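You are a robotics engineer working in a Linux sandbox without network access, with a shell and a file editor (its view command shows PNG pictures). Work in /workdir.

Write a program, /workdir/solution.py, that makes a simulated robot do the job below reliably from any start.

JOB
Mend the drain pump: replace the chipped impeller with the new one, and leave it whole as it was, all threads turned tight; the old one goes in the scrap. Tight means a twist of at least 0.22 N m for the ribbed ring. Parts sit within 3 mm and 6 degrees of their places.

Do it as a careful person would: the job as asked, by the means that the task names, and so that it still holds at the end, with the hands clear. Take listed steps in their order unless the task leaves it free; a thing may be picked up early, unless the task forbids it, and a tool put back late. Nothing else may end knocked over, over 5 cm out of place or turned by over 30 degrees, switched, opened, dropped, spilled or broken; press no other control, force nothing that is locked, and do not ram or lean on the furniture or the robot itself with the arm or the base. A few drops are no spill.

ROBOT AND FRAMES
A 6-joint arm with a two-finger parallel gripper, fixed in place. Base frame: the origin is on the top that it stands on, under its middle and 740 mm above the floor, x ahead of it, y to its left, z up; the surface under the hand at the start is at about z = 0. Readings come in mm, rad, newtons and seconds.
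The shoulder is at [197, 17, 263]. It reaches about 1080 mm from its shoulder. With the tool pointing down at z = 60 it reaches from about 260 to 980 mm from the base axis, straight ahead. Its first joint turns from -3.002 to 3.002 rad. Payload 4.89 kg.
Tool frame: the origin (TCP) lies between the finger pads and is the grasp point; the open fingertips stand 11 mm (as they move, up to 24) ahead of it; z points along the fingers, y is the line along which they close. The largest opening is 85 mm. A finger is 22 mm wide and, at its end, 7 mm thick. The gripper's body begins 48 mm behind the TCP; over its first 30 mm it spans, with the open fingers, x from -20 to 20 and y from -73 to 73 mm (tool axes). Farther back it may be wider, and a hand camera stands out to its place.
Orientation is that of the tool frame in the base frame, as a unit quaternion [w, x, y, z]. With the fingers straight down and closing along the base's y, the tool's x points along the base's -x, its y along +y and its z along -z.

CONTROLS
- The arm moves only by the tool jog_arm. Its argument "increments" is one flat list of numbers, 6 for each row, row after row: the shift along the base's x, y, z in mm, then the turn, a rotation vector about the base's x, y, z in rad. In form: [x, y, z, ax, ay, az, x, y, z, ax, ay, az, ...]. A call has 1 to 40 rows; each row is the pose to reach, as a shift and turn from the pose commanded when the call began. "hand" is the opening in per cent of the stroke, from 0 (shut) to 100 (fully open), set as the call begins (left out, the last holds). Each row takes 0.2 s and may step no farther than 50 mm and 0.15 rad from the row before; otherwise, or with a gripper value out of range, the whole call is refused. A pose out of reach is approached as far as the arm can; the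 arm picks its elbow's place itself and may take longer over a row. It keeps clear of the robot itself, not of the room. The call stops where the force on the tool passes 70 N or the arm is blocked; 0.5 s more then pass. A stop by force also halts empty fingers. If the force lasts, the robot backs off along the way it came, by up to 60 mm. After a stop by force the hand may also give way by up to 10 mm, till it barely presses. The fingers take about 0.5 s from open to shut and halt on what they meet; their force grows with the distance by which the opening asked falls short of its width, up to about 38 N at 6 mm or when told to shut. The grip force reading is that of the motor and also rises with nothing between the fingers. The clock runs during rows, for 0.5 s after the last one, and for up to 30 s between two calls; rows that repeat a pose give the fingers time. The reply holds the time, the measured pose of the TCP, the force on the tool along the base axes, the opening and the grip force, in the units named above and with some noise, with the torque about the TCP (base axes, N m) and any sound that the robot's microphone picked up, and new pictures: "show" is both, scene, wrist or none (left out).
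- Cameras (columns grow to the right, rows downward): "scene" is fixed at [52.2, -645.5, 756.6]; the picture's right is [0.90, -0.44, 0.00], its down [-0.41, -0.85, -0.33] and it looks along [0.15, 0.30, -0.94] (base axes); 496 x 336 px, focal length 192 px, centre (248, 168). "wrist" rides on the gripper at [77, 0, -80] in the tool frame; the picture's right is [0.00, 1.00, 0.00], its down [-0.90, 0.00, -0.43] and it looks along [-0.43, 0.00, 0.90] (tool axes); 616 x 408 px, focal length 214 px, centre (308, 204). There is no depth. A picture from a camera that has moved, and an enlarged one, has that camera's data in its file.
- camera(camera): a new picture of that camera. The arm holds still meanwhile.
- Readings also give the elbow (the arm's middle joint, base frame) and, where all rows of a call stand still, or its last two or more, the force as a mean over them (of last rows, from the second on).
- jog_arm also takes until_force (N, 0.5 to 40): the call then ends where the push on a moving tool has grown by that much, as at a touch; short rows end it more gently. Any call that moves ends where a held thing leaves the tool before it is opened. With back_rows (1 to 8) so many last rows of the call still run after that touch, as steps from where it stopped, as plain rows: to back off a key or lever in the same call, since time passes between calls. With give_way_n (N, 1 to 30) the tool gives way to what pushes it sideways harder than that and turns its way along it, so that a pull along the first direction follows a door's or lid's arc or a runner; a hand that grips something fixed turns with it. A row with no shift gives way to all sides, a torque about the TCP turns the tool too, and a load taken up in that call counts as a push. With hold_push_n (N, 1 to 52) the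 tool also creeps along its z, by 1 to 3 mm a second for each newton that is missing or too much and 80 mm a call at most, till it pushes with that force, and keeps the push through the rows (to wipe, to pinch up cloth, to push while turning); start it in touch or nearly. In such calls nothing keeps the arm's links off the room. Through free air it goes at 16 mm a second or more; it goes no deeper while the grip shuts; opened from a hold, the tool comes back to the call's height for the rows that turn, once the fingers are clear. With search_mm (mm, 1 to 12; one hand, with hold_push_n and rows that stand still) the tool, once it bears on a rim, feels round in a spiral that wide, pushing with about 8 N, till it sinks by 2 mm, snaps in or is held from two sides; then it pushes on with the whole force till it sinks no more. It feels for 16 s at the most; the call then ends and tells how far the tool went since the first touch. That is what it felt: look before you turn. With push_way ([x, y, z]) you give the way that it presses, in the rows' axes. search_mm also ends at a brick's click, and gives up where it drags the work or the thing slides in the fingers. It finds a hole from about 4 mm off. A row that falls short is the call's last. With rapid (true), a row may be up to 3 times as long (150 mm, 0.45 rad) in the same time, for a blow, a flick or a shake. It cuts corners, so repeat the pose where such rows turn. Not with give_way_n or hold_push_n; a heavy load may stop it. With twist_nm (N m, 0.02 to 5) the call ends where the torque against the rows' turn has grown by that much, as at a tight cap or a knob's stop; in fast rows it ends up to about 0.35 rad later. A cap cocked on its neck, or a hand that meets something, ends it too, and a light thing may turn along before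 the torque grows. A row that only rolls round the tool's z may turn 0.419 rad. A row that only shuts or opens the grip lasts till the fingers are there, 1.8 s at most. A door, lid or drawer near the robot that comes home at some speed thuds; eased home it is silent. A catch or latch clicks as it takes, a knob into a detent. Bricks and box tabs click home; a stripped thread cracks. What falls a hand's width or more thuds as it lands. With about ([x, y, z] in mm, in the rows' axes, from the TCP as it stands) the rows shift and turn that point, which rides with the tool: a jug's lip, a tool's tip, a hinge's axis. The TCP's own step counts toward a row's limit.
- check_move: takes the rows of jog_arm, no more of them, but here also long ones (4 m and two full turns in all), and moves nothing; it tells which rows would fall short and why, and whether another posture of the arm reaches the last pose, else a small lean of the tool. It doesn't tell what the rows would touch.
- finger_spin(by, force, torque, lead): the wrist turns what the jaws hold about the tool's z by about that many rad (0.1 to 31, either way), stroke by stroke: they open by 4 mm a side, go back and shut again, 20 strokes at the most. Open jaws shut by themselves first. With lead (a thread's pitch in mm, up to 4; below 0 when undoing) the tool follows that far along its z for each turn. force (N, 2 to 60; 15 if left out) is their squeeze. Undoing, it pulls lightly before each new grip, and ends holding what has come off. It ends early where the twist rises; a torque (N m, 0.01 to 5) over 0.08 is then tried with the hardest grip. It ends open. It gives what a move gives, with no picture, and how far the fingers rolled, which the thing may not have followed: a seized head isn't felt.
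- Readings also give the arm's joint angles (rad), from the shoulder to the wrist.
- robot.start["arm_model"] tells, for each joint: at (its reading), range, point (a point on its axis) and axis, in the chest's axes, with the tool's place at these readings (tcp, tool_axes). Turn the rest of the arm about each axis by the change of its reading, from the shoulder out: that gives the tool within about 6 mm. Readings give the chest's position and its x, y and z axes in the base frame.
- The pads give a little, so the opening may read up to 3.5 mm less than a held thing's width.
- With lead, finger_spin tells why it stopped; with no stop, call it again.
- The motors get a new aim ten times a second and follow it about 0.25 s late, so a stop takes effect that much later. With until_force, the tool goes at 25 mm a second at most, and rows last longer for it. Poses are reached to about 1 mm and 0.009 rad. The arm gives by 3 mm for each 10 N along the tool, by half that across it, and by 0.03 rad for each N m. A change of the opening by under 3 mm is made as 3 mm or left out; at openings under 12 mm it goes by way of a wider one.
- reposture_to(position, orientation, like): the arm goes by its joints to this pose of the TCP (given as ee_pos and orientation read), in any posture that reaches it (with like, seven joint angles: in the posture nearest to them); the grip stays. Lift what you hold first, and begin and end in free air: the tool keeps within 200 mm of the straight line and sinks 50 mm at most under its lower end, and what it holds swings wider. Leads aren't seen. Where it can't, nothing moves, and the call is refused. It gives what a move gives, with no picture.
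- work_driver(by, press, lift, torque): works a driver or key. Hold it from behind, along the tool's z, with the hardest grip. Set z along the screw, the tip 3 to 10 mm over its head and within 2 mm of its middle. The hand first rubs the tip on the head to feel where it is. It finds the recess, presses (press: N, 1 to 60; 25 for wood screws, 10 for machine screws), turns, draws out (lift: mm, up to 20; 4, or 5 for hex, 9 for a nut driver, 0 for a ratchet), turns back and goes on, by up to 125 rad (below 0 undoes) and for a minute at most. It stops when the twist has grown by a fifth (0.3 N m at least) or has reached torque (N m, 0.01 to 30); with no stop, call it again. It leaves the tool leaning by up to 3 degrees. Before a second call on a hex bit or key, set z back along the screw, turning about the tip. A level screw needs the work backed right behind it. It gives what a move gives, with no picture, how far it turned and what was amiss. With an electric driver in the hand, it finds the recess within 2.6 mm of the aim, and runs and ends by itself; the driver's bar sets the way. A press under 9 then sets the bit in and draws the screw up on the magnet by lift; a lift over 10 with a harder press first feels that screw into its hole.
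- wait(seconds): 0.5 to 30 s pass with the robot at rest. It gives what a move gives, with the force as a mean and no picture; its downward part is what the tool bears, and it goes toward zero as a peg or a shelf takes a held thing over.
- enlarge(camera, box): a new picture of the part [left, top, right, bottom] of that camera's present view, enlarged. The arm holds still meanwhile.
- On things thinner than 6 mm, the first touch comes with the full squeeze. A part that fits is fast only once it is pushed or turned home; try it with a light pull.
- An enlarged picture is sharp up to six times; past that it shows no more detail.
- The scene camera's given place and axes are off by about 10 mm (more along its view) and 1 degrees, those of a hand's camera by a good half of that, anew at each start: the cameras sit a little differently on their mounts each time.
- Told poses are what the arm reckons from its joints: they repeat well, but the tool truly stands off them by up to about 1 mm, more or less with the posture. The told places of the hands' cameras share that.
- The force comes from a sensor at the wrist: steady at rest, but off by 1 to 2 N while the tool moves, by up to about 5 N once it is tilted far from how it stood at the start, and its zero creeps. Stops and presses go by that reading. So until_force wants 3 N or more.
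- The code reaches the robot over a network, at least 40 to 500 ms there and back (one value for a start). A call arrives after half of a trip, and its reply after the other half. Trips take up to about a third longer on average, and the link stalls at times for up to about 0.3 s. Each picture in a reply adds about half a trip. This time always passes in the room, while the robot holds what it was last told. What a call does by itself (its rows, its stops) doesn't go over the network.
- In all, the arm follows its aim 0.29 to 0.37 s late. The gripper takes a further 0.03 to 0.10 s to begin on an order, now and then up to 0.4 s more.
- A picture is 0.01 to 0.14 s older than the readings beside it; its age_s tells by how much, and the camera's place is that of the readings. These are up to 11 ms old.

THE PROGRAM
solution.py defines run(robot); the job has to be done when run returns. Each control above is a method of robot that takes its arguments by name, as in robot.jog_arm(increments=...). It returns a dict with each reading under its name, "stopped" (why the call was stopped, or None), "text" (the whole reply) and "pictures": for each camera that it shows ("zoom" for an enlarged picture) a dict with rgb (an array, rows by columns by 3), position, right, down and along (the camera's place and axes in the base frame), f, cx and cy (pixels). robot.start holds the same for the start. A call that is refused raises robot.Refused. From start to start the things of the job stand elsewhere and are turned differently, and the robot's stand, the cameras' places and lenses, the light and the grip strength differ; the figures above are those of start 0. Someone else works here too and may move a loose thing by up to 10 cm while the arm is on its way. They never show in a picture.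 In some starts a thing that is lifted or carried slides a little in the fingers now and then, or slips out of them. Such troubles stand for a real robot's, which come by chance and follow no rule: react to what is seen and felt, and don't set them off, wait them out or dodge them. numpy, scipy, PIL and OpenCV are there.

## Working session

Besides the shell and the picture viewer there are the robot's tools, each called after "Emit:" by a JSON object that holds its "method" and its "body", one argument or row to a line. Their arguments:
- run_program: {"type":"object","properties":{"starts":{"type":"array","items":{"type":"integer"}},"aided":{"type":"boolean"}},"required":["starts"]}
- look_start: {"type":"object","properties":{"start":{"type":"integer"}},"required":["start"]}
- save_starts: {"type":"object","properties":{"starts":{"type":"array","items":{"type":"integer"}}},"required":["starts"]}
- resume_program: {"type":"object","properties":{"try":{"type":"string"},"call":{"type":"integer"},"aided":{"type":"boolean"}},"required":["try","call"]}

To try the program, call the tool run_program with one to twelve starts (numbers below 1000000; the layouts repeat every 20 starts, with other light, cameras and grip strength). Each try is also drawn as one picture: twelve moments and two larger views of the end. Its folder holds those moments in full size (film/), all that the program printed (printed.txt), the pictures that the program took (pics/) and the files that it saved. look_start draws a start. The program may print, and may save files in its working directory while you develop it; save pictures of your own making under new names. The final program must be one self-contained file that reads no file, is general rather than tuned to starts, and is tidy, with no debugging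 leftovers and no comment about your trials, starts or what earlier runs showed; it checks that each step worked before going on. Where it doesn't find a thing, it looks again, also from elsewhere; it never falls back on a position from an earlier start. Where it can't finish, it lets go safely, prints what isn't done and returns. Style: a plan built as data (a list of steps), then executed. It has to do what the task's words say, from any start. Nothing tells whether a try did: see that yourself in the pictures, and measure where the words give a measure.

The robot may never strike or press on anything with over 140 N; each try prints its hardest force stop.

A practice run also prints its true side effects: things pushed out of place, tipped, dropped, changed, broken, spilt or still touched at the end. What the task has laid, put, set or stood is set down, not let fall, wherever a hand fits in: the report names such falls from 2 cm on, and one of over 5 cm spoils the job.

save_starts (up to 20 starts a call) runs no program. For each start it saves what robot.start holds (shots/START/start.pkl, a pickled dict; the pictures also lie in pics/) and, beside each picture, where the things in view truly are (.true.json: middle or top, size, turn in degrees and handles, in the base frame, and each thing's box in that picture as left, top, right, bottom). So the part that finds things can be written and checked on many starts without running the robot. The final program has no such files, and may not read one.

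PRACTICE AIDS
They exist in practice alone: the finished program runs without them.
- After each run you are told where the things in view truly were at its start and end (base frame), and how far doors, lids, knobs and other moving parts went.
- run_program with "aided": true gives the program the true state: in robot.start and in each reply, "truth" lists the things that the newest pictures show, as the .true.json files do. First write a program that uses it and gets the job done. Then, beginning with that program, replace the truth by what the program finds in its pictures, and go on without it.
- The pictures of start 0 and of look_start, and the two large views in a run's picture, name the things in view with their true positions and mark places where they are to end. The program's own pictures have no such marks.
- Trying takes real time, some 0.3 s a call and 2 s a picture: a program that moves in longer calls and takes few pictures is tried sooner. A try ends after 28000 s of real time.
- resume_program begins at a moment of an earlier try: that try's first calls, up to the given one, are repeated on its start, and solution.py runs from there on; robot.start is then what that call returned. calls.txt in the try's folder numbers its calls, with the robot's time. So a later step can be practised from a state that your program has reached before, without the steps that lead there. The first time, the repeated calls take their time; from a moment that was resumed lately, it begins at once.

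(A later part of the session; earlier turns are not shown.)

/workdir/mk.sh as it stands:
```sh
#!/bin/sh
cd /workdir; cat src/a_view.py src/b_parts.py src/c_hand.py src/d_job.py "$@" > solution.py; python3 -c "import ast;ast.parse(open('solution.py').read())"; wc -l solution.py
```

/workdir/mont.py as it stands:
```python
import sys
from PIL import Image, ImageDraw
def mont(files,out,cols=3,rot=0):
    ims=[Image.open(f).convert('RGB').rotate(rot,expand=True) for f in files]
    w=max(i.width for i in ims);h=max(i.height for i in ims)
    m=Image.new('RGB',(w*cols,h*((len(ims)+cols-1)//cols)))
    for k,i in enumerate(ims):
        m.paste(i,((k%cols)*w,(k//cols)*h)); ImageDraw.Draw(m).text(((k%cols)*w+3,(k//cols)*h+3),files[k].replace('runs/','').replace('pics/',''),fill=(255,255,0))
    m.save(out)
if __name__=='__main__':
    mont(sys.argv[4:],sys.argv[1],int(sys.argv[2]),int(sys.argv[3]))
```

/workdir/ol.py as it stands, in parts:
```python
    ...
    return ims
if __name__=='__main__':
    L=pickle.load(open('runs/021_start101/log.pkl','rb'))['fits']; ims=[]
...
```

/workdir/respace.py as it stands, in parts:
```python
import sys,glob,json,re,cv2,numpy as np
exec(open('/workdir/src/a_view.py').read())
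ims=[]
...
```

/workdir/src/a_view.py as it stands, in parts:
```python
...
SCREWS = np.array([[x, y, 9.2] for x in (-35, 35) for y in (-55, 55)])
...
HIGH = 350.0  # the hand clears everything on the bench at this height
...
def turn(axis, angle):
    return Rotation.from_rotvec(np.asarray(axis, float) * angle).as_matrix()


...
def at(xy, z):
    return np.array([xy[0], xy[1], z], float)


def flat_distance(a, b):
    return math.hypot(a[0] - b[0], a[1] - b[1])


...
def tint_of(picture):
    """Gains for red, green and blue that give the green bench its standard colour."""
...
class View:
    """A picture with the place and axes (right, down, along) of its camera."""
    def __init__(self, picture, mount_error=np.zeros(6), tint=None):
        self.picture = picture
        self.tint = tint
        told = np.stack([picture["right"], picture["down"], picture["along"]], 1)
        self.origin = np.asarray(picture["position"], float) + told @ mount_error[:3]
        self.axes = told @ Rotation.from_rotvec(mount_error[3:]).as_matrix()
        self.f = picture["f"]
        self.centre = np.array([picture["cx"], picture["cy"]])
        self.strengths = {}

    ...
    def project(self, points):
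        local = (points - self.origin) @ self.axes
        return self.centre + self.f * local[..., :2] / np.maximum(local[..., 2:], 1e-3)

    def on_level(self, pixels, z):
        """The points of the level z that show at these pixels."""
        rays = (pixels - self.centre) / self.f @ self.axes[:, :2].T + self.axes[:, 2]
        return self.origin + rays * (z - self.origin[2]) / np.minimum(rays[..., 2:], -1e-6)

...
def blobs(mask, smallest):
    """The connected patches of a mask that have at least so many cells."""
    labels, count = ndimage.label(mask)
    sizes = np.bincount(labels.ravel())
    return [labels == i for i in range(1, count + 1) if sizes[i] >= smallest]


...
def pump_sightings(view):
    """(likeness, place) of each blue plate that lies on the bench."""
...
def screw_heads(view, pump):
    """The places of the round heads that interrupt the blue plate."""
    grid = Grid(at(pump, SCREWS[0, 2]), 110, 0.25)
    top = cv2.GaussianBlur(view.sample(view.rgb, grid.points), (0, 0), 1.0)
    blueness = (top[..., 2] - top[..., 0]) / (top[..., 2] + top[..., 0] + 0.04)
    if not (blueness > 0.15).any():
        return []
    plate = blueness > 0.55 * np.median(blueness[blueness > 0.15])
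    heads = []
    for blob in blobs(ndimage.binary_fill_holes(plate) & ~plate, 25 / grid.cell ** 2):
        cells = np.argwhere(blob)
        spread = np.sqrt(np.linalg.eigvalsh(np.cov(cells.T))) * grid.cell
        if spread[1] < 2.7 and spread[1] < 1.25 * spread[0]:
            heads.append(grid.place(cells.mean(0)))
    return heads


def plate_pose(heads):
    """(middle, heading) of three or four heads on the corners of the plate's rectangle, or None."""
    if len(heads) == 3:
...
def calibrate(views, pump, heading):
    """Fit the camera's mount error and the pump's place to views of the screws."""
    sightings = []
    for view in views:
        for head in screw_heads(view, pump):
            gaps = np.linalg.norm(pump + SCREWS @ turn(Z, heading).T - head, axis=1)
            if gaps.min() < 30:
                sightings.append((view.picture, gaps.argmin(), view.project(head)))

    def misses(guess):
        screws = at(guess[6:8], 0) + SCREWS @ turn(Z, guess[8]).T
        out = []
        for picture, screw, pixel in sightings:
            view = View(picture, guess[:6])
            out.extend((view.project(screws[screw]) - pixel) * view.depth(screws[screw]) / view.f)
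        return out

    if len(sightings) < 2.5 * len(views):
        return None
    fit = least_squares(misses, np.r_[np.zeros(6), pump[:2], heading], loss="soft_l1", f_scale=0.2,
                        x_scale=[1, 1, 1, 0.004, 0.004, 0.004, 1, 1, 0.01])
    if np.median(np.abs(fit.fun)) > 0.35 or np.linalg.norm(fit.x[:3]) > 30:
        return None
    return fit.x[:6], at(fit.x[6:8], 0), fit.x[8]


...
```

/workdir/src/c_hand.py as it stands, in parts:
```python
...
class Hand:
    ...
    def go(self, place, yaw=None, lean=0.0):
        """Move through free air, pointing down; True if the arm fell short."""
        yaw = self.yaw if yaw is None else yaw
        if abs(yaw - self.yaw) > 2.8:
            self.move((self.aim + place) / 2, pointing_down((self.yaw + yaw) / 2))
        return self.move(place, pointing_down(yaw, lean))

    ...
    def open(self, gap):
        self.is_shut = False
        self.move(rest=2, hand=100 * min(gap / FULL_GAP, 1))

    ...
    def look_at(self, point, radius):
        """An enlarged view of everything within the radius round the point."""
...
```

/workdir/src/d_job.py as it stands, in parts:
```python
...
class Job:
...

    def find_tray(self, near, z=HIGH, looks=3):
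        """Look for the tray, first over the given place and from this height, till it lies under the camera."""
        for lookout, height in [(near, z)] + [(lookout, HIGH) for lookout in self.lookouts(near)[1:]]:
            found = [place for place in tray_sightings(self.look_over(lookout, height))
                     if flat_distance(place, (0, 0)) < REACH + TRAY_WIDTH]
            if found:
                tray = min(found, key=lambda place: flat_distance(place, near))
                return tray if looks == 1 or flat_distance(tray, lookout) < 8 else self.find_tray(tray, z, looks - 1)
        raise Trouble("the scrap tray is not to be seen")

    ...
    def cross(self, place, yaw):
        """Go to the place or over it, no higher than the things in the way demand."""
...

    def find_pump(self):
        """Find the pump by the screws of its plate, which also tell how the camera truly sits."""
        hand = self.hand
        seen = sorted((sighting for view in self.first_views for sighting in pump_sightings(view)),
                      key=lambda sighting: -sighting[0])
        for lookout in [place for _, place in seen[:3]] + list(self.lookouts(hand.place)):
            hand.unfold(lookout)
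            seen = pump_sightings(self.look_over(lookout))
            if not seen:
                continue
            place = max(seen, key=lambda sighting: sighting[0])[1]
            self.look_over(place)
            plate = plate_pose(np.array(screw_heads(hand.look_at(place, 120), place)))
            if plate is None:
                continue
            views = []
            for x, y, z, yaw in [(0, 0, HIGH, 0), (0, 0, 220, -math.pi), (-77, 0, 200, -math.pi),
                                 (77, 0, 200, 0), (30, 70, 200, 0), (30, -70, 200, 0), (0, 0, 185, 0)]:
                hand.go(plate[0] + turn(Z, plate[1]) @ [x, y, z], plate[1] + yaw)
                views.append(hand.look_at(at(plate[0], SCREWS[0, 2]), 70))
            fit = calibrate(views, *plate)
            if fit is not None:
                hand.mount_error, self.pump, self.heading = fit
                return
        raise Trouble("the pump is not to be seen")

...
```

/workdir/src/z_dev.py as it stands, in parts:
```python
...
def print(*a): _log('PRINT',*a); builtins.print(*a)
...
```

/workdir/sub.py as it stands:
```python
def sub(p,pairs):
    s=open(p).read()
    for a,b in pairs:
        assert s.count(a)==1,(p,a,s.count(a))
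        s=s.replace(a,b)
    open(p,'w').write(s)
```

View /tmp/m.png

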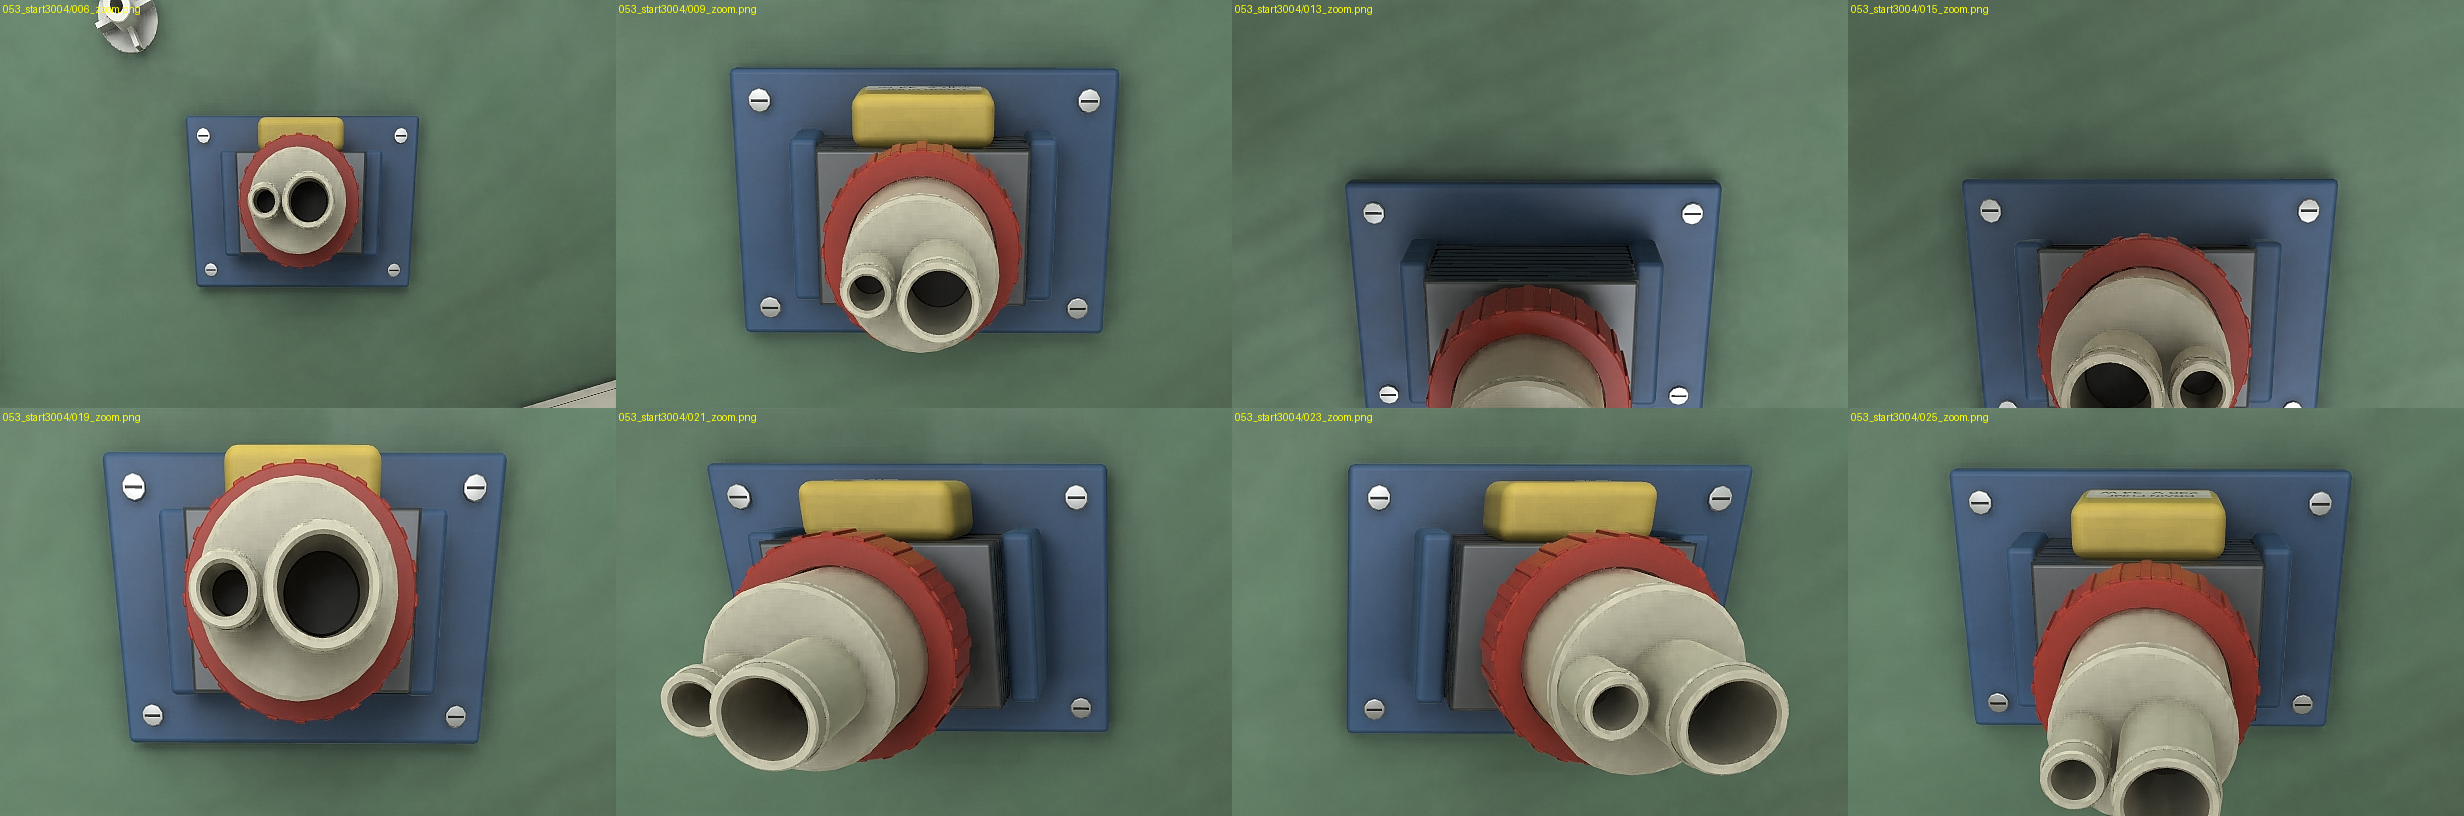

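```bash
cd /workdir && cat > calib.py <<'EOF'
import sys,json,glob,numpy as np
from PIL import Image
exec(open('src/a_view.py').read())
def load(f):
    d=json.load(open(f.replace('.png','.json'))); d['rgb']=np.array(Image.open(f).convert('RGB')); return d
def run(d,verbose=True):
    fs=sorted(glob.glob(d+'/pics/*_zoom.png'))[:8]
    w=[f for f in sorted(glob.glob(d+'/pics/*_wrist.png')) if f<fs[0]][-1]
    tint=tint_of(load(w))
    v0=View(load(w),tint=tint); place=max(pump_sightings(v0),key=lambda s:s[0])[1]
    plate=plate_pose(np.array(screw_heads(View(load(fs[0]),tint=tint),place)))
    views=[View(load(f),tint=tint) for f in fs[1:]]
    fit=calibrate(views,*plate)
    if verbose: print('plate',plate)
    print(d,np.round(fit[0],3),np.round(fit[1],1),round(fit[2],3))
    out=[]
    for f,v in zip(fs[1:],views):
        v2=View(v.picture,fit[0],tint)
        sc=fit[1]+SCREWS@turn(Z,fit[2]).T
        res=[]
        for h in screw_heads(v,plate[0]):
            h2=v2.on_level(v.project(h),SCREWS[0,2]); i=np.argmin(np.linalg.norm(sc-h2,axis=1)); res.append(np.round((h2-sc[i])[:2],2).tolist())
        if verbose: print(f[-12:],np.round(v.picture['position']),np.round(v.picture['right'],2),res)
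if __name__=='__main__':
    run(sys.argv[1])
EOF
python3 calib.py runs/053_start3004; python3 calib.py runs/053_start3005
```

```text
plate (array([ 323.86633619, -450.93828062,    0.        ]), -0.0003408386394738727)
plate (array([ 258.12014813, -401.11089572,    0.        ]), -0.0032876955032516975)
runs/053_start3005 [ 3.170e-01 -3.750e-01 -5.311e+00 -1.000e-03  1.000e-03 -2.000e-03] [ 255.9 -400.7    0. ] -0.001
009_zoom.png [ 182. -402.  431.] [ 0.  1. -0.] [[-0.01, -0.05], [-0.0, -0.02], [0.04, 0.0], [0.06, 0.03]]
013_zoom.png [ 335. -401.  301.] [ 0. -1. -0.] [[0.2, 0.15], [0.16, 0.03], [0.02, 0.19], [-0.01, 0.08]]
016_zoom.png [ 259. -402.  281.] [-0.01 -1.   -0.  ] [[-0.12, -0.09], [-0.06, -0.05], [-0.08, -0.07], [0.0, -0.04]]
020_zoom.png [ 258. -401.  280.] [ 0.01  1.   -0.  ] [[-0.04, -0.14], [-0.03, -0.03], [0.02, -0.08], [0.08, -0.03]]
022_zoom.png [ 212. -331.  280.] [ 0.01  1.   -0.  ] [[0.05, -0.07], [0.04, 0.1], [0.12, 0.2]]
025_zoom.png [ 211. -471.  280.] [ 0.01  1.   -0.  ] [[-0.02, 0.02], [0.04, 0.04], [0.05, 0.1]]
027_zoom.png [ 181. -401.  265.] [ 0.01  1.   -0.  ] [[-0.18, -0.12], [-0.19, 0.03], [-0.12, 0.06], [-0.16, 0.03]]Traceback (most recent call last):
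  File "/workdir/calib.py", line 25, in <module>
    run(sys.argv[1])
    ~~~^^^^^^^^^^^^^
  File "/workdir/calib.py", line 15, in run
    print(d,np.round(fit[0],3),np.round(fit[1],1),round(fit[2],3))
                     ~~~^^^
TypeError: 'NoneType' object is not subscriptable
```

```bash
cd /workdir && cat > calib2.py <<'EOF'
import sys
from calib import *
d='runs/053_start3004'
zs=sorted(glob.glob(d+'/pics/*_zoom.png'))
for fs in (zs[:8],zs[8:16],zs[16:24]):
    w=[f for f in sorted(glob.glob(d+'/pics/*_wrist.png')) if f<fs[0]][-1]
    tint=tint_of(load(w))
    v0=View(load(w),tint=tint); place=max(pump_sightings(v0),key=lambda s:s[0])[1]
    plate=plate_pose(np.array(screw_heads(View(load(fs[0]),tint=tint),place)))
    print(plate)
    views=[View(load(f),tint=tint) for f in fs[1:]]
    for f,v in zip(fs[1:],views):
        print(f[-12:],np.round(v.picture['position']),np.round(v.picture['right'],2),v.picture['age_s'],[np.round((h-plate[0])[:2],1).tolist() for h in screw_heads(v,plate[0])])
    print(calibrate(views,*plate))
EOF
python3 calib2.py
```

```text
(array([ 323.86633619, -450.93828062,    0.        ]), -0.0003408386394738727)
009_zoom.png [ 247. -451.  431.] [-0.  1. -0.] 0.067 [[-34.9, -54.8], [-34.8, 55.2], [35.2, -54.9], [35.6, 55.3]]
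013_zoom.png [ 400. -452.  301.] [-0. -1.  0.] 0.066 [[-71.8, -54.0], [-71.1, 56.2], [-1.3, -53.9], [-0.9, 56.1]]
015_zoom.png [ 324. -452.  281.] [-0. -1.  0.] 0.071 [[-1.1, -53.8], [-1.1, 55.9]]
019_zoom.png [ 324. -451.  281.] [-0.  1.  0.] 0.07 [[-37.0, -55.8], [-37.0, 53.6], [32.7, -56.1], [32.9, 53.8]]
021_zoom.png [ 277. -382.  281.] [-0.  1.  0.] 0.085 [[-37.3, -55.0], [-37.2, 54.2], [32.9, 54.1]]
023_zoom.png [ 277. -522.  280.] [-0.  1.  0.] 0.09 [[-37.4, -56.8], [-37.2, 53.5], [32.8, -56.7]]
025_zoom.png [ 247. -451.  266.] [-0.  1. -0.] 0.084 [[-37.5, -56.6], [-37.3, 53.4], [32.8, -56.8], [33.3, 53.6]]
None
(array([ 323.93482983, -450.63134001,    0.        ]), -0.0009360922686081352)
036_zoom.png [ 247. -451.  431.] [-0.  1.  0.] 0.084 [[-35.2, -55.3], [-35.1, 54.7], [34.9, -55.4], [35.3, 54.9]]
040_zoom.png [ 400. -451.  301.] [ 0. -1. -0.] 0.083 [[-71.7, -54.5], [-70.9, 55.7], [-1.3, -54.4], [-0.8, 55.4]]
042_zoom.png [ 324. -450.  281.] [ 0. -1.  0.] 0.087 [[-1.1, -54.3], [-1.0, 55.4]]
046_zoom.png [ 323. -451.  281.] [0. 1. 0.] 0.066 [[-36.9, -56.5], [-37.0, 53.0], [32.8, -56.7], [32.9, 53.2]]
048_zoom.png [ 276. -380.  280.] [0. 1. 0.] 0.061 [[-37.4, -55.9], [-37.3, 53.3], [32.8, 53.2]]
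050_zoom.png [ 276. -521.  281.] [0. 1. 0.] 0.066 [[-37.4, -56.8], [-37.2, 53.4], [32.8, -56.8]]
053_zoom.png [ 246. -451.  266.] [0. 1. 0.] 0.071 [[-37.6, -56.8], [-37.4, 53.1], [32.7, -57.0], [33.2, 53.3]]
None
(array([ 323.82146055, -450.75921511,    0.        ]), -0.0012480255361912995)
063_zoom.png [ 247. -451.  430.] [0. 1. 0.] 0.074 [[-35.1, -55.0], [-34.9, 54.9], [35.0, -55.2], [35.3, 55.0]]
067_zoom.png [ 401. -452.  301.] [ 0. -1. -0.] 0.073 [[-71.5, -54.4], [-70.8, 55.8], [-1.0, -54.3], [-0.6, 55.7]]
069_zoom.png [ 323. -451.  282.] [ 0. -1.  0.] 0.078 [[-0.9, -53.9], [-0.8, 55.9]]
073_zoom.png [ 324. -451.  281.] [0. 1. 0.] 0.077 [[-36.8, 53.1], [-36.8, -56.3], [32.9, -56.5], [33.1, 53.3]]
075_zoom.png [ 277. -381.  281.] [0.01 1.   0.  ] 0.082 [[-36.9, -55.5], [-36.8, 53.6], [33.3, 53.5]]
078_zoom.png [ 277. -521.  281.] [0.01 1.   0.  ] 0.087 [[-37.3, -56.8], [-37.2, 53.4], [32.9, -56.7]]
080_zoom.png [ 247. -451.  266.] [0.01 1.   0.  ] 0.092 [[-37.5, -56.5], [-37.2, 53.4], [32.7, -56.7], [33.2, 53.6]]
(array([-1.66835347e+00, -1.54689750e+01, -8.52793528e+00,  1.35304445e-02,
       -9.47710869e-03, -1.12117000e-03]), array([ 300.4800126 , -456.52059104,    0.        ]), np.float64(-0.003647171695954349))
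```

```bash
cd /workdir && cat sub.py && python3 - <<'EOF'
from sub import sub
sub('src/a_view.py',[
('''    """Fit the camera's mount error and the pump's place to views of the screws."""
    sightings = []
    for view in views:
        for head in screw_heads(view, pump):
            gaps = np.linalg.norm(pump + SCREWS @ turn(Z, heading).T - head, axis=1)
            if gaps.min() < 30:
                sightings.append((view.picture, gaps.argmin(), view.project(head)))

    def misses(guess):
        screws = at(guess[6:8], 0) + SCREWS @ turn(Z, guess[8]).T
        out = []
''','''    """The camera's mount error and the pump's place and heading that fit these views of the screws, or None."""
    sightings = []
    for view in views:
        heads = np.array(screw_heads(view, pump))
        middle, _ = plate_pose(heads) or (pump, heading)
        for head in heads:
            gaps = np.linalg.norm(middle + SCREWS @ turn(Z, heading).T - head, axis=1)
            if gaps.min() < 10:
                sightings.append((view.picture, gaps.argmin(), view.project(head)))

    def misses(guess):
        screws = at(guess[6:8], 0) + SCREWS @ turn(Z, guess[8]).T
        out = list(guess[:6] * np.repeat([0.005, 2.5], 3))  # of mount errors that fit alike, the smallest
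'''),
('np.linalg.norm(fit.x[:3]) > 30','np.linalg.norm(fit.x[:3]) > 45'),
])
sub('src/d_job.py',[
('''    def find_pump(self):
        """Find the pump by the screws of its plate, which also tell how the camera truly sits."""
        hand = self.hand
''','''    def find_pump(self):
        """Find the pump by its blue plate and the screws in it."""
        hand = self.hand
'''),
('''            if plate is None:
                continue
            views = []
            for x, y, z, yaw in [(0, 0, HIGH, 0), (0, 0, 220, -math.pi), (-77, 0, 200, -math.pi),
                                 (77, 0, 200, 0), (30, 70, 200, 0), (30, -70, 200, 0), (0, 0, 185, 0)]:
                hand.go(plate[0] + turn(Z, plate[1]) @ [x, y, z], plate[1] + yaw)
                views.append(hand.look_at(at(plate[0], SCREWS[0, 2]), 70))
            fit = calibrate(views, *plate)
            if fit is not None:
                hand.mount_error, self.pump, self.heading = fit
                return
''','''            if plate is not None and self.survey_plate(*plate):
                return
'''),
('''    def find_tray(self, near, z=HIGH, looks=3):''','''    def survey_plate(self, pump, heading):
        """Learn from the screws, roughly and then finely, where the pump stands and how the camera truly sits."""
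        hand, views = self.hand, []
        far = [(0, 0, HIGH, 0), (0, 0, HIGH, -math.pi)]
        near = [(0, 0, 220, -math.pi), (-77, 0, 200, -math.pi),
                (77, 0, 200, 0), (30, 70, 200, 0), (30, -70, 200, 0), (0, 0, 185, 0)]
        for stations, radius in [(far, 120), (near, 70)]:
            for x, y, z, yaw in stations:
                hand.go(pump + turn(Z, heading) @ [x, y, z], heading + yaw)
                views.append(hand.look_at(at(pump, SCREWS[0, 2]), radius))
            fit = calibrate(views, pump, heading)
            if fit is None:
                return False
            hand.mount_error, pump, heading = fit
        self.pump, self.heading = pump, heading
        return True

    def find_tray(self, near, z=HIGH, looks=3):'''),
])
EOF
cat > calib3.py <<'EOF'
import sys
from calib import *
import re
old={}; exec(open('bak/src_v6/a_view.py').read(),old)
ds=sorted(glob.glob('runs/05[0-3]_start*'))
for d in ds:
    zs=sorted(glob.glob(d+'/pics/*_zoom.png'))[:8]
    if len(zs)<8: continue
    w=[f for f in sorted(glob.glob(d+'/pics/*_wrist.png')) if f<zs[0]][-1]
    tint=tint_of(load(w))
    place=max(pump_sightings(View(load(w),tint=tint)),key=lambda s:s[0])[1]
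    plate=plate_pose(np.array(screw_heads(View(load(zs[0]),tint=tint),place)))
    if plate is None: print(d,'noplate'); continue
    views=[View(load(f),tint=tint) for f in zs[1:]]
    a=old['calibrate'](views,*plate)
    c=calibrate(views[:2],*plate)
    b=calibrate(views[:2]+[View(v.picture,c[0],tint) for v in views[2:]],c[1],c[2])
    pt=np.array([0,-20,130.])  # roughly the held part in camera axes
    f=lambda m: m[:3]+np.cross(m[3:],pt)
    print(d[-9:],np.round(b[0][:3],1),np.round(np.degrees(b[0][3:]),2),'coarse',np.round(f(c[0])-f(b[0]),1),np.round(c[1]-b[1],1)[:2],'vs old',None if a is None else (np.round(f(a[0])-f(b[0]),2),np.round(a[1]-b[1],2)[:2]), np.round(b[1][:2],1))
EOF
python3 calib3.py
```

```text
def sub(p,pairs):
    s=open(p).read()
    for a,b in pairs:
        assert s.count(a)==1,(p,a,s.count(a))
        s=s.replace(a,b)
    open(p,'w').write(s)
_start169 [ 1.9 -1.9 -0.3] [-0.65 -0.3   0.38] coarse [-0.5  1.5  0.6] [-0.4  0.1] vs old (array([-0.01,  0.01,  0.01]), array([-0.  ,  0.01])) [ 253.5 -550.1]
_start171 [ 0.4 -7.7 -9.1] [-0.5  -0.34  0.22] coarse [-1.6 -0.2 -0.5] [0.1 0.4] vs old (array([-0.,  0., -0.]), array([0.  , 0.01])) [ 304.5 -500. ]
_start173 [-0.7 -3.8 -6. ] [ 0.26 -0.12 -0.15] coarse [ 0.1 -0.4 -0. ] [0.1 0. ] vs old (array([-0.  ,  0.01, -0.02]), array([-0.01,  0.01])) [ 305.1 -499.9]
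_start174 [ 0.5 -6.   0.8] [ 0.27 -0.08 -0.31] coarse [-0.5  0.2 -0.3] [-0.   0.1] vs old (array([-0.  ,  0.01, -0.  ]), array([-0., -0.])) [ 254.3 -449.4]
_start175 [ 0.1 -4.2 -4.1] [ 0.29 -0.28  0.2 ] coarse [ 0.5 -0.3 -0.4] [ 0.1 -0.2] vs old (array([-0.01,  0.  , -0.03]), array([-0., -0.])) [ 255.8 -600.3]
_start176 [-1.4 -3.8  3.9] [-0.53 -0.19 -0.01] coarse [-0.3  0.4  0. ] [-0.1  0.1] vs old (array([-0.01, -0.01,  0.01]), array([ 0.01, -0.  ])) [ 203.9 -600.2]
_start169 [ 1.7 -1.6  0.1] [-0.6  -0.3   0.52] coarse [-0.9  1.   0.1] [-0.4  0.2] vs old (array([ 0.01,  0.01, -0.02]), array([-0.,  0.])) [ 253.7 -550. ]
_start177 [ 5.1 -0.7  6.2] [-0.23  0.14  0.05] coarse [-0.1  0.1  0. ] [0.  0.1] vs old (array([0., 0., 0.]), array([ 0.01, -0.  ])) [ 255.2 -499.7]
_start178 [ 2.9  4.1 -6.7] [ 0.12 -0.23  0.24] coarse [0.1 1.1 0.1] [-0.3 -0.1] vs old (array([-0.01, -0.01, -0.01]), array([ 0., -0.])) [ 254.7 -499.9]
_start179 [-2.9  0.7 10.5] [-0.35 -0.8  -0.09] coarse [ 0.6 -0.3  0.2] [ 0.1 -0.2] vs old (array([-0., -0.,  0.]), array([ 0., -0.])) [ 204.5 -500.5]
start3010 [ 0.9 -4.3  2.1] [-0.15 -0.75 -0.17] coarse [ 0.3 -0.3  0.1] [ 0.1 -0.1] vs old (array([-0.01, -0.01,  0.01]), array([-0.  , -0.01])) [ 305.1 -450.3]
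start3011 [ 0.4 -2.9  2.3] [-0.22  0.59 -0.27] coarse [ 0.4  0.  -0.1] [ 0.  -0.1] vs old (array([-0.  ,  0.01,  0.  ]), array([ 0., -0.])) [ 305.1 -500.4]
start3012 [-1.   0.4 13.4] [ 0.32  0.4  -0.66] coarse [1.5 0.5 0.1] [-0.2 -0.4] vs old (array([ 0.01, -0.01,  0.03]), array([-0., -0.])) [ 304.7 -550.9]
start3013 [ 3.9 -0.9 14. ] [-0.05 -0.02  0.07] coarse [0.3 0.1 0.1] [-0.1 -0.2] vs old (array([0.01, 0.02, 0.01]), array([-0.,  0.])) [ 304.1 -500.6]
start3014 [ 2.2 -3.2 14.6] [-0.23  0.01  0.17] coarse [-1.1  0.3 -0.2] [-0.1  0.3] vs old (array([-0.01,  0.  ,  0.01]), array([-0., -0.])) [ 254.5 -449.3]
start3015 [-3.5  0.6  4.9] [-0.01 -0.35  0.4 ] coarse [-0.8 -0.7 -0.3] [0.1 0.2] vs old (array([-0.01,  0.02,  0.01]), array([0., 0.])) [ 255.2 -600.5]
start3016 [ 0.3  1.3 -6.2] [-0.1   0.09 -0.25] coarse [0.9 0.4 0.6] [ 0.1 -0.1] vs old (array([-0.01, -0.  ,  0.01]), array([ 0., -0.])) [ 205.1 -600.4]
start3017 [-2.1 -0.3  4.6] [0.26 0.81 0.79] coarse [0.4 0.5 0.2] [-0.1 -0.2] vs old (array([ 0.01, -0.01, -0.01]), array([0.  , 0.01])) [ 255.3 -500.1]
start3018 [ 2.  -3.9 -0.5] [-0.07 -0.25  0.21] coarse [ 3.5 -0.2 -0.6] [ 0.  -1.2] vs old (array([-0.01, -0.01,  0.02]), array([-0., -0.])) [ 254.3 -500.8]Traceback (most recent call last):
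  File "/workdir/calib3.py", line 17, in <module>
    b=calibrate(views[:2]+[View(v.picture,c[0],tint) for v in views[2:]],c[1],c[2])
                                          ~^^^
TypeError: 'NoneType' object is not subscriptable
```

```bash
cd /workdir && python3 - <<'EOF'
s=open('calib3.py').read()
s=s.replace("    b=calibrate(","    if c is None: print(d,'coarse None',None if a is None else np.round(a[0],3),[[np.round((h-plate[0])[:2],1).tolist() for h in screw_heads(v,plate[0])] for v in views[:3]]); continue\n    b=calibrate(").replace("runs/05[0-3]_start*","runs/05[23]_start30[01][0-9]")
s=s.replace("for d in ds:","for d in ds[9:]:")
open('calib3.py','w').write(s)
EOF
python3 calib3.py
```

```text
runs/052_start3019 coarse None [-1.9660e+00  1.6960e+00 -1.0185e+01 -5.0000e-03 -3.0000e-03 -0.0000e+00] [[[-36.8, 53.6], [-36.6, -53.8], [31.5, 53.8], [31.7, -53.6]], [], [[-36.9, 47.4], [30.7, 47.6], [31.0, -58.8]]]
start3000 [ 2.6 -5.6 11.5] [0.29 0.98 0.2 ] coarse [ 1.1 -0.4 -0.2] [ 0.1 -0.3] vs old (array([-0.,  0., -0.]), array([0., 0.])) [ 255.6 -600.2]
start3001 [ 4.6  0.3 -8.1] [-0.14 -0.91 -0.38] coarse [-0.6 -0.1  0.1] [-0.   0.2] vs old (array([-0.,  0., -0.]), array([ 0., -0.])) [ 304.6 -549.7]
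start3002 [-0.3  1.9 12.5] [-0.24 -0.3  -0.52] coarse [1.2 0.6 0. ] [-0.3 -0.4] vs old (array([-0.01, -0.  , -0.01]), array([ 0., -0.])) [ 204.7 -550. ]
start3003 [-5.2 -4.1 -1.6] [ 0.14 -0.85  0.35] coarse [0.6 0.4 0.2] [ 0.1 -0.4] vs old (array([0.  , 0.01, 0.01]), array([0., 0.])) [ 254.4 -500.5]
start3004 [  4.2 -10.9  -6.5] [ 0.9  -0.53 -0.3 ] coarse [ 0.7 -1.7 -0.2] [ 0.5 -0.2] vs old None [ 304.9 -451. ]
start3005 [ 0.3 -0.4 -5.3] [-0.06  0.07 -0.12] coarse [ 0.3 -0.4 -0.3] [0.2 0. ] vs old (array([ 0.  , -0.  , -0.01]), array([-0.,  0.])) [ 255.9 -400.7]
start3006 [2.4 2.5 6.6] [-0.05  0.18 -0.17] coarse [ 0.9  0.6 -0.3] [-0.3 -0.1] vs old (array([-0., -0., -0.]), array([-0.,  0.])) [ 304.7 -599.8]
start3007 [ 1.5 -5.9 -7.2] [ 0.16 -0.3  -1.09] coarse [-1.   0.4 -0. ] [-0.1  0.6] vs old (array([-0.  ,  0.02, -0.02]), array([-0.,  0.])) [ 255.2 -449.4]
start3008 [  1.8   1.  -12. ] [-0.1   0.37 -0.03] coarse [ 1.1 -0.2  0.1] [ 0.1 -0.4] vs old (array([-0.  , -0.01, -0.  ]), array([ 0., -0.])) [ 305.6 -500.4]
start3009 [1.1 4.6 3.8] [-0.15  0.25 -0.39] coarse [ 0.2 -0.2 -0.3] [-0.1 -0.1] vs old (array([ 0.03, -0.01,  0.01]), array([ 0.  , -0.01])) [ 255.5 -549.4]
```

```bash
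cd /workdir && python3 mont.py /tmp/m.png 4 0 $(ls runs/052_start3019/pics/*_zoom.png | head -8); cat > calib4.py <<'EOF'
from calib import *
import collections
bad=[]
for d in sorted(glob.glob('runs/0[2345]*_start*')):
    zs=sorted(glob.glob(d+'/pics/*_zoom.png'))[:8]
    if len(zs)<8: continue
    try:
        w=[f for f in sorted(glob.glob(d+'/pics/*_wrist.png')) if f<zs[0]][-1]
        tint=tint_of(load(w))
        place=max(pump_sightings(View(load(w),tint=tint)),key=lambda s:s[0])[1]
    except Exception as e: continue
    plate=plate_pose(np.array(screw_heads(View(load(zs[0]),tint=tint),place)))
    n=[len(screw_heads(View(load(f),tint=tint),place if plate is None else plate[0])) for f in zs]
    if plate is None or n[1]<4 or n[2]<4 or n[4]<4 or n[7]<4: print(d,n,plate is None)
    bad.append(d)
print(len(bad))
EOF
python3 calib4.py
```

```text
runs/020_start5 [1, 4, 4, 4, 4, 4, 3, 3] True
runs/021_start109 [4, 4, 3, 4, 4, 3, 3, 4] False
runs/027_start120 [3, 3, 3, 3, 3, 3, 4, 4] False
runs/028_start122 [4, 4, 0, 4, 4, 3, 3, 4] False
runs/029_start122 [4, 4, 0, 4, 4, 3, 3, 4] False
runs/032_start146 [3, 3, 4, 4, 2, 4, 4, 3] False
runs/039_start156 [4, 4, 3, 4, 4, 3, 3, 4] False
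runs/041_start161 [4, 4, 3, 3, 4, 3, 3, 4] False
runs/042_start161 [4, 4, 3, 3, 4, 3, 3, 4] False
runs/044_start2002 [4, 4, 3, 4, 4, 3, 3, 4] False
runs/049_start161 [4, 4, 3, 3, 4, 3, 3, 4] False
runs/052_start3018 [4, 4, 2, 4, 4, 3, 3, 4] False
runs/052_start3019 [4, 4, 0, 3, 4, 3, 3, 4] False
runs/053_start3002 [4, 4, 3, 2, 4, 3, 3, 4] False
runs/053_start3006 [4, 4, 3, 4, 4, 3, 3, 4] False
147
```

View /tmp/m.png

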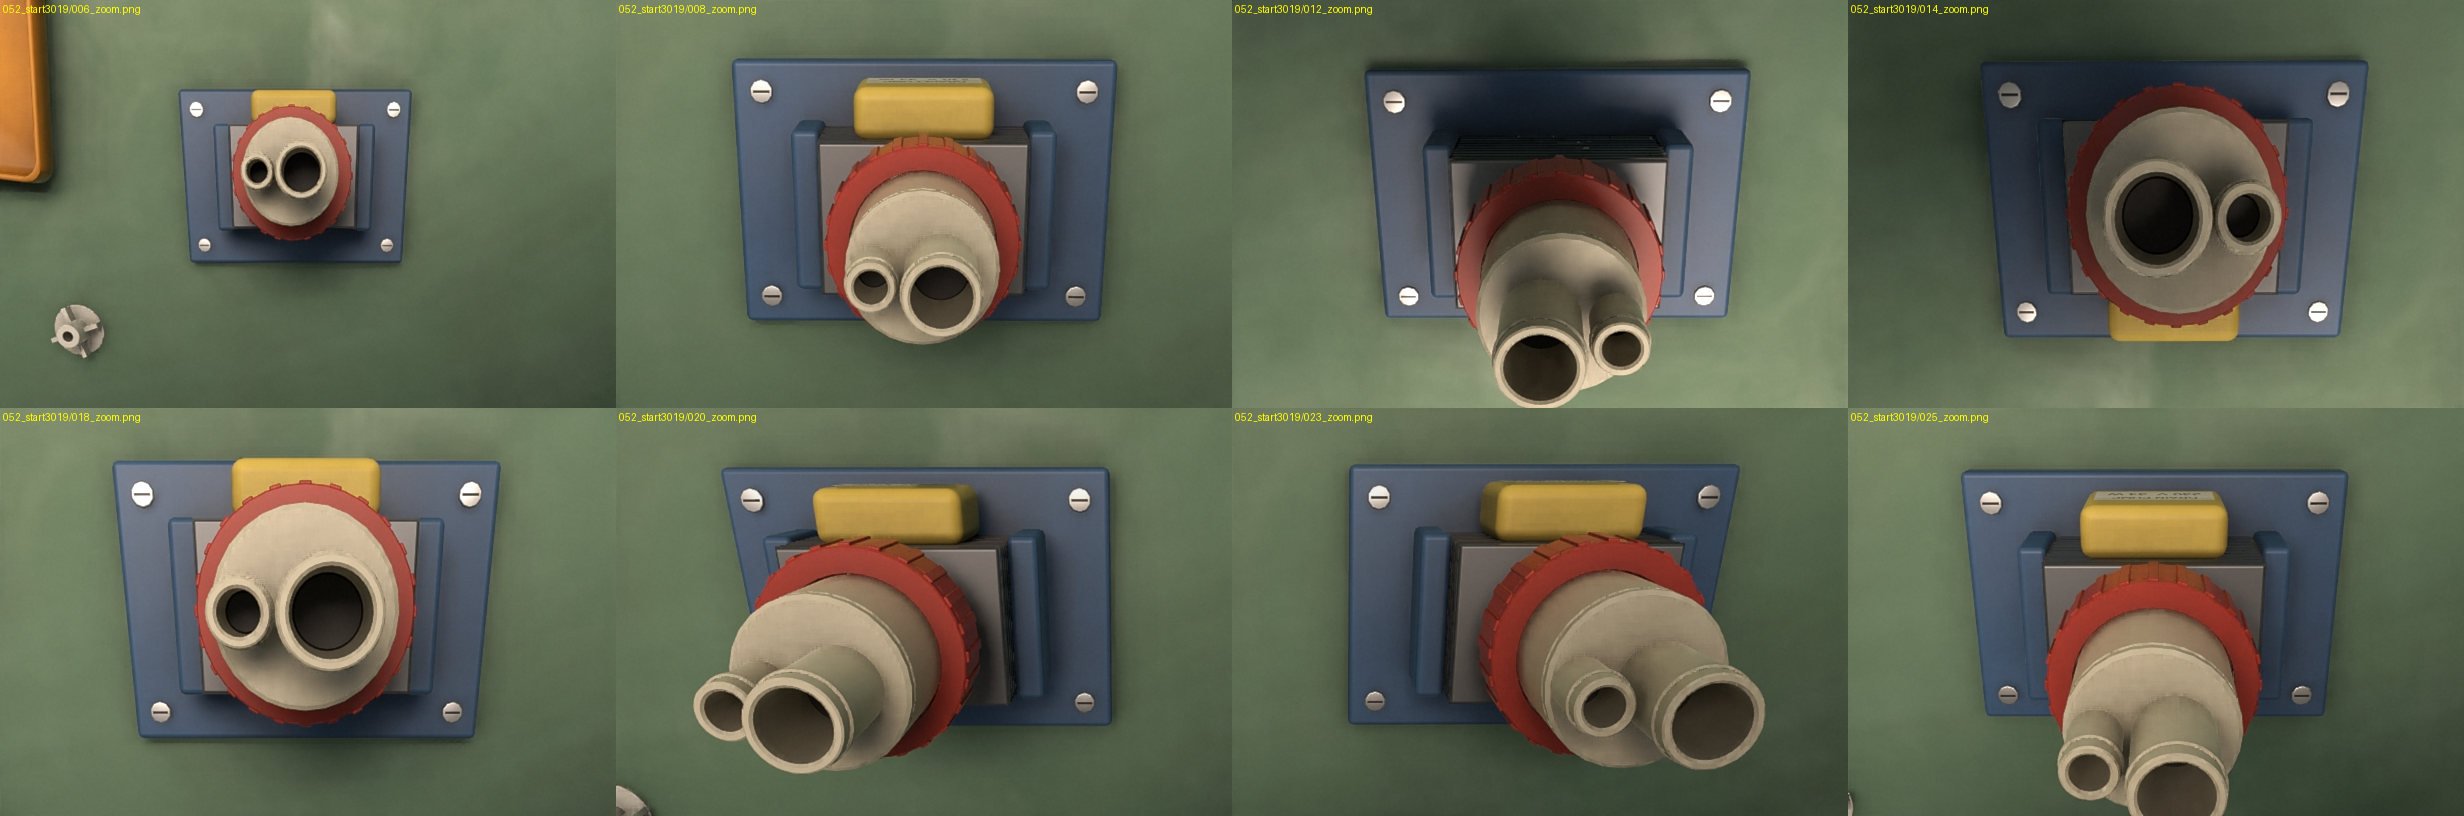

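```bash
cd /workdir && python3 - <<'EOF'
from sub import sub
sub('src/a_view.py',[
('''    plate = blueness > 0.55 * np.median(blueness[blueness > 0.15])
    heads = []
    for blob in blobs(ndimage.binary_fill_holes(plate) & ~plate, 25 / grid.cell ** 2):
        cells = np.argwhere(blob)
        spread = np.sqrt(np.linalg.eigvalsh(np.cov(cells.T))) * grid.cell
        if spread[1] < 2.7 and spread[1] < 1.25 * spread[0]:
            heads.append(grid.place(cells.mean(0)))
    return heads
''','''    heads = []
    for share in (0.55, 0.4, 0.25):  # glare takes much of the blue away
        plate = blueness > share * np.median(blueness[blueness > 0.15])
        for blob in blobs(ndimage.binary_fill_holes(plate) & ~plate, 25 / grid.cell ** 2):
            cells = np.argwhere(blob)
            spread = np.sqrt(np.linalg.eigvalsh(np.cov(cells.T))) * grid.cell
            head = grid.place(cells.mean(0))
            if spread[1] < min(2.7, 1.25 * spread[0]) and all(flat_distance(head, other) > 5 for other in heads):
                heads.append(head)
    return heads
'''),
('''    if len(sightings) < 2.5 * len(views):
        return None
''','''    opposite = sum(np.dot(picture["right"], views[0].picture["right"]) < 0 for picture, _, _ in sightings)
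    if len(sightings) < 2.5 * len(views) or not 3 <= opposite <= len(sightings) - 3:
        return None  # only views from both sides tell a shift of the camera from one of the pump
'''),
])
sub('src/d_job.py',[
('''            if fit is None:
                return False
            hand.mount_error, pump, heading = fit
        self.pump, self.heading = pump, heading
        return True
''','''            if fit is not None:
                hand.mount_error, pump, heading = fit
        self.pump, self.heading = pump, heading
        return fit is not None
'''),
])
EOF
cat > calib5.py <<'EOF'
from calib import *
from multiprocessing import Pool
old={}; exec(open('bak/src_v6/a_view.py').read(),old)
def one(d):
    zs=sorted(glob.glob(d+'/pics/*_zoom.png'))[:8]
    if len(zs)<8: return
    try:
        w=[f for f in sorted(glob.glob(d+'/pics/*_wrist.png')) if f<zs[0]][-1]
        tint=tint_of(load(w))
        place=max(pump_sightings(View(load(w),tint=tint)),key=lambda s:s[0])[1]
    except Exception as e: return
    plate=plate_pose(np.array(screw_heads(View(load(zs[0]),tint=tint),place)))
    views=[View(load(f),tint=tint) for f in zs]
    n=[len(screw_heads(v,place if plate is None else plate[0])) for v in views]
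    if plate is None: return d,n,'noplate'
    a=old['calibrate'](views[1:],*plate); b=calibrate(views[1:],*plate)
    if a is None or b is None: return d,n,'old',a is not None,'new',b is not None
    pt=np.array([0,-20,130.]); f=lambda m: m[:3]+np.cross(m[3:],pt)
    e=np.abs(np.r_[f(a[0])-f(b[0]),a[1]-b[1]]).max()
    return (d,n,round(e,2)) if e>0.08 or max(n)>4 or n[1]<4 or n[2]<4 or n[4]<4 or n[7]<4 else 0
with Pool(4) as p: R=p.map(one,sorted(glob.glob('runs/0[2345]*_start*')))
for r in R:
    if r: print(*r)
print(sum(r is not None for r in R))
EOF
python3 calib5.py
```

```text
runs/020_start5 [1, 4, 4, 4, 4, 4, 3, 3] noplate
runs/027_start120 [3, 3, 3, 3, 3, 3, 4, 4] old True new False
runs/029_start122 [4, 4, 4, 4, 4, 3, 3, 4] 0.09
runs/032_start142 [4, 4, 4, 4, 4, 4, 4, 4] old False new False
runs/032_start146 [3, 3, 4, 4, 2, 4, 4, 3] 0.0
runs/052_start3018 [4, 4, 3, 4, 4, 3, 3, 4] 0.02
runs/052_start3019 [4, 4, 4, 4, 4, 3, 3, 4] 0.13
runs/053_start3004 [4, 4, 4, 2, 4, 3, 3, 4] old False new True
147
```

```bash
cd /workdir && for d in 020_start5 027_start120 032_start142 032_start146; do echo $d; ls runs/$d/pics/*.png | head -16 | xargs -n1 basename | tr '\n' ' '; echo; head -3 runs/$d/calls.txt | tr '\n' ';'; echo; head -3 runs/$d/dev.txt; done; python3 mont.py /tmp/m.png 4 0 $(for d in 020_start5 027_start120 032_start142 032_start146; do ls runs/$d/pics/*_zoom.png | head -4; done); python3 -c "
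from PIL import Image
i=Image.open('/tmp/m.png'); i.resize((i.width*2//3,i.height*2//3)).save('/tmp/m.png')"
```

```text
020_start5
000_scene.png 000_wrist.png 003_wrist.png 005_wrist.png 006_zoom.png 009_wrist.png 011_wrist.png 012_zoom.png 014_zoom.png 018_zoom.png 021_zoom.png 025_zoom.png 027_zoom.png 029_zoom.png 032_zoom.png 036_wrist.png 
1 1.0 s jog_arm;2 2.3 s jog_arm;3 2.6 s camera;
   0 ===== find_pump ()
  35 find_pump ()  -> None
  35 ===== survey ()
027_start120
000_scene.png 000_wrist.png 003_wrist.png 006_wrist.png 007_zoom.png 011_wrist.png 014_wrist.png 016_zoom.png 019_wrist.png 023_wrist.png 024_zoom.png 027_wrist.png 031_wrist.png 032_zoom.png 035_wrist.png 039_wrist.png 
1 1.1 s jog_arm;2 2.1 s jog_arm;3 2.4 s camera;
   0 ===== find_pump ()
  66 find_pump ()  -> None
  66 ===== survey ()
032_start142
000_scene.png 000_wrist.png 002_wrist.png 005_wrist.png 006_zoom.png 009_zoom.png 013_zoom.png 016_zoom.png 018_zoom.png 020_zoom.png 023_zoom.png 025_zoom.png 027_wrist.png 030_wrist.png 032_wrist.png 034_wrist.png 
1 0.9 s jog_arm;2 0.9 s camera;3 1.8 s jog_arm;
   0 ===== find_pump ()
  12 find_pump ()  -> None
  12 ===== survey ()
032_start146
000_scene.png 000_wrist.png 003_wrist.png 005_wrist.png 007_zoom.png 009_wrist.png 011_wrist.png 012_zoom.png 015_wrist.png 017_wrist.png 018_zoom.png 020_zoom.png 024_zoom.png 027_zoom.png 031_zoom.png 033_zoom.png 
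1 1.3 s jog_arm;2 3.4 s jog_arm;3 3.6 s camera;
   0 ===== find_pump ()
  36 find_pump ()  -> None
  36 ===== survey ()
```

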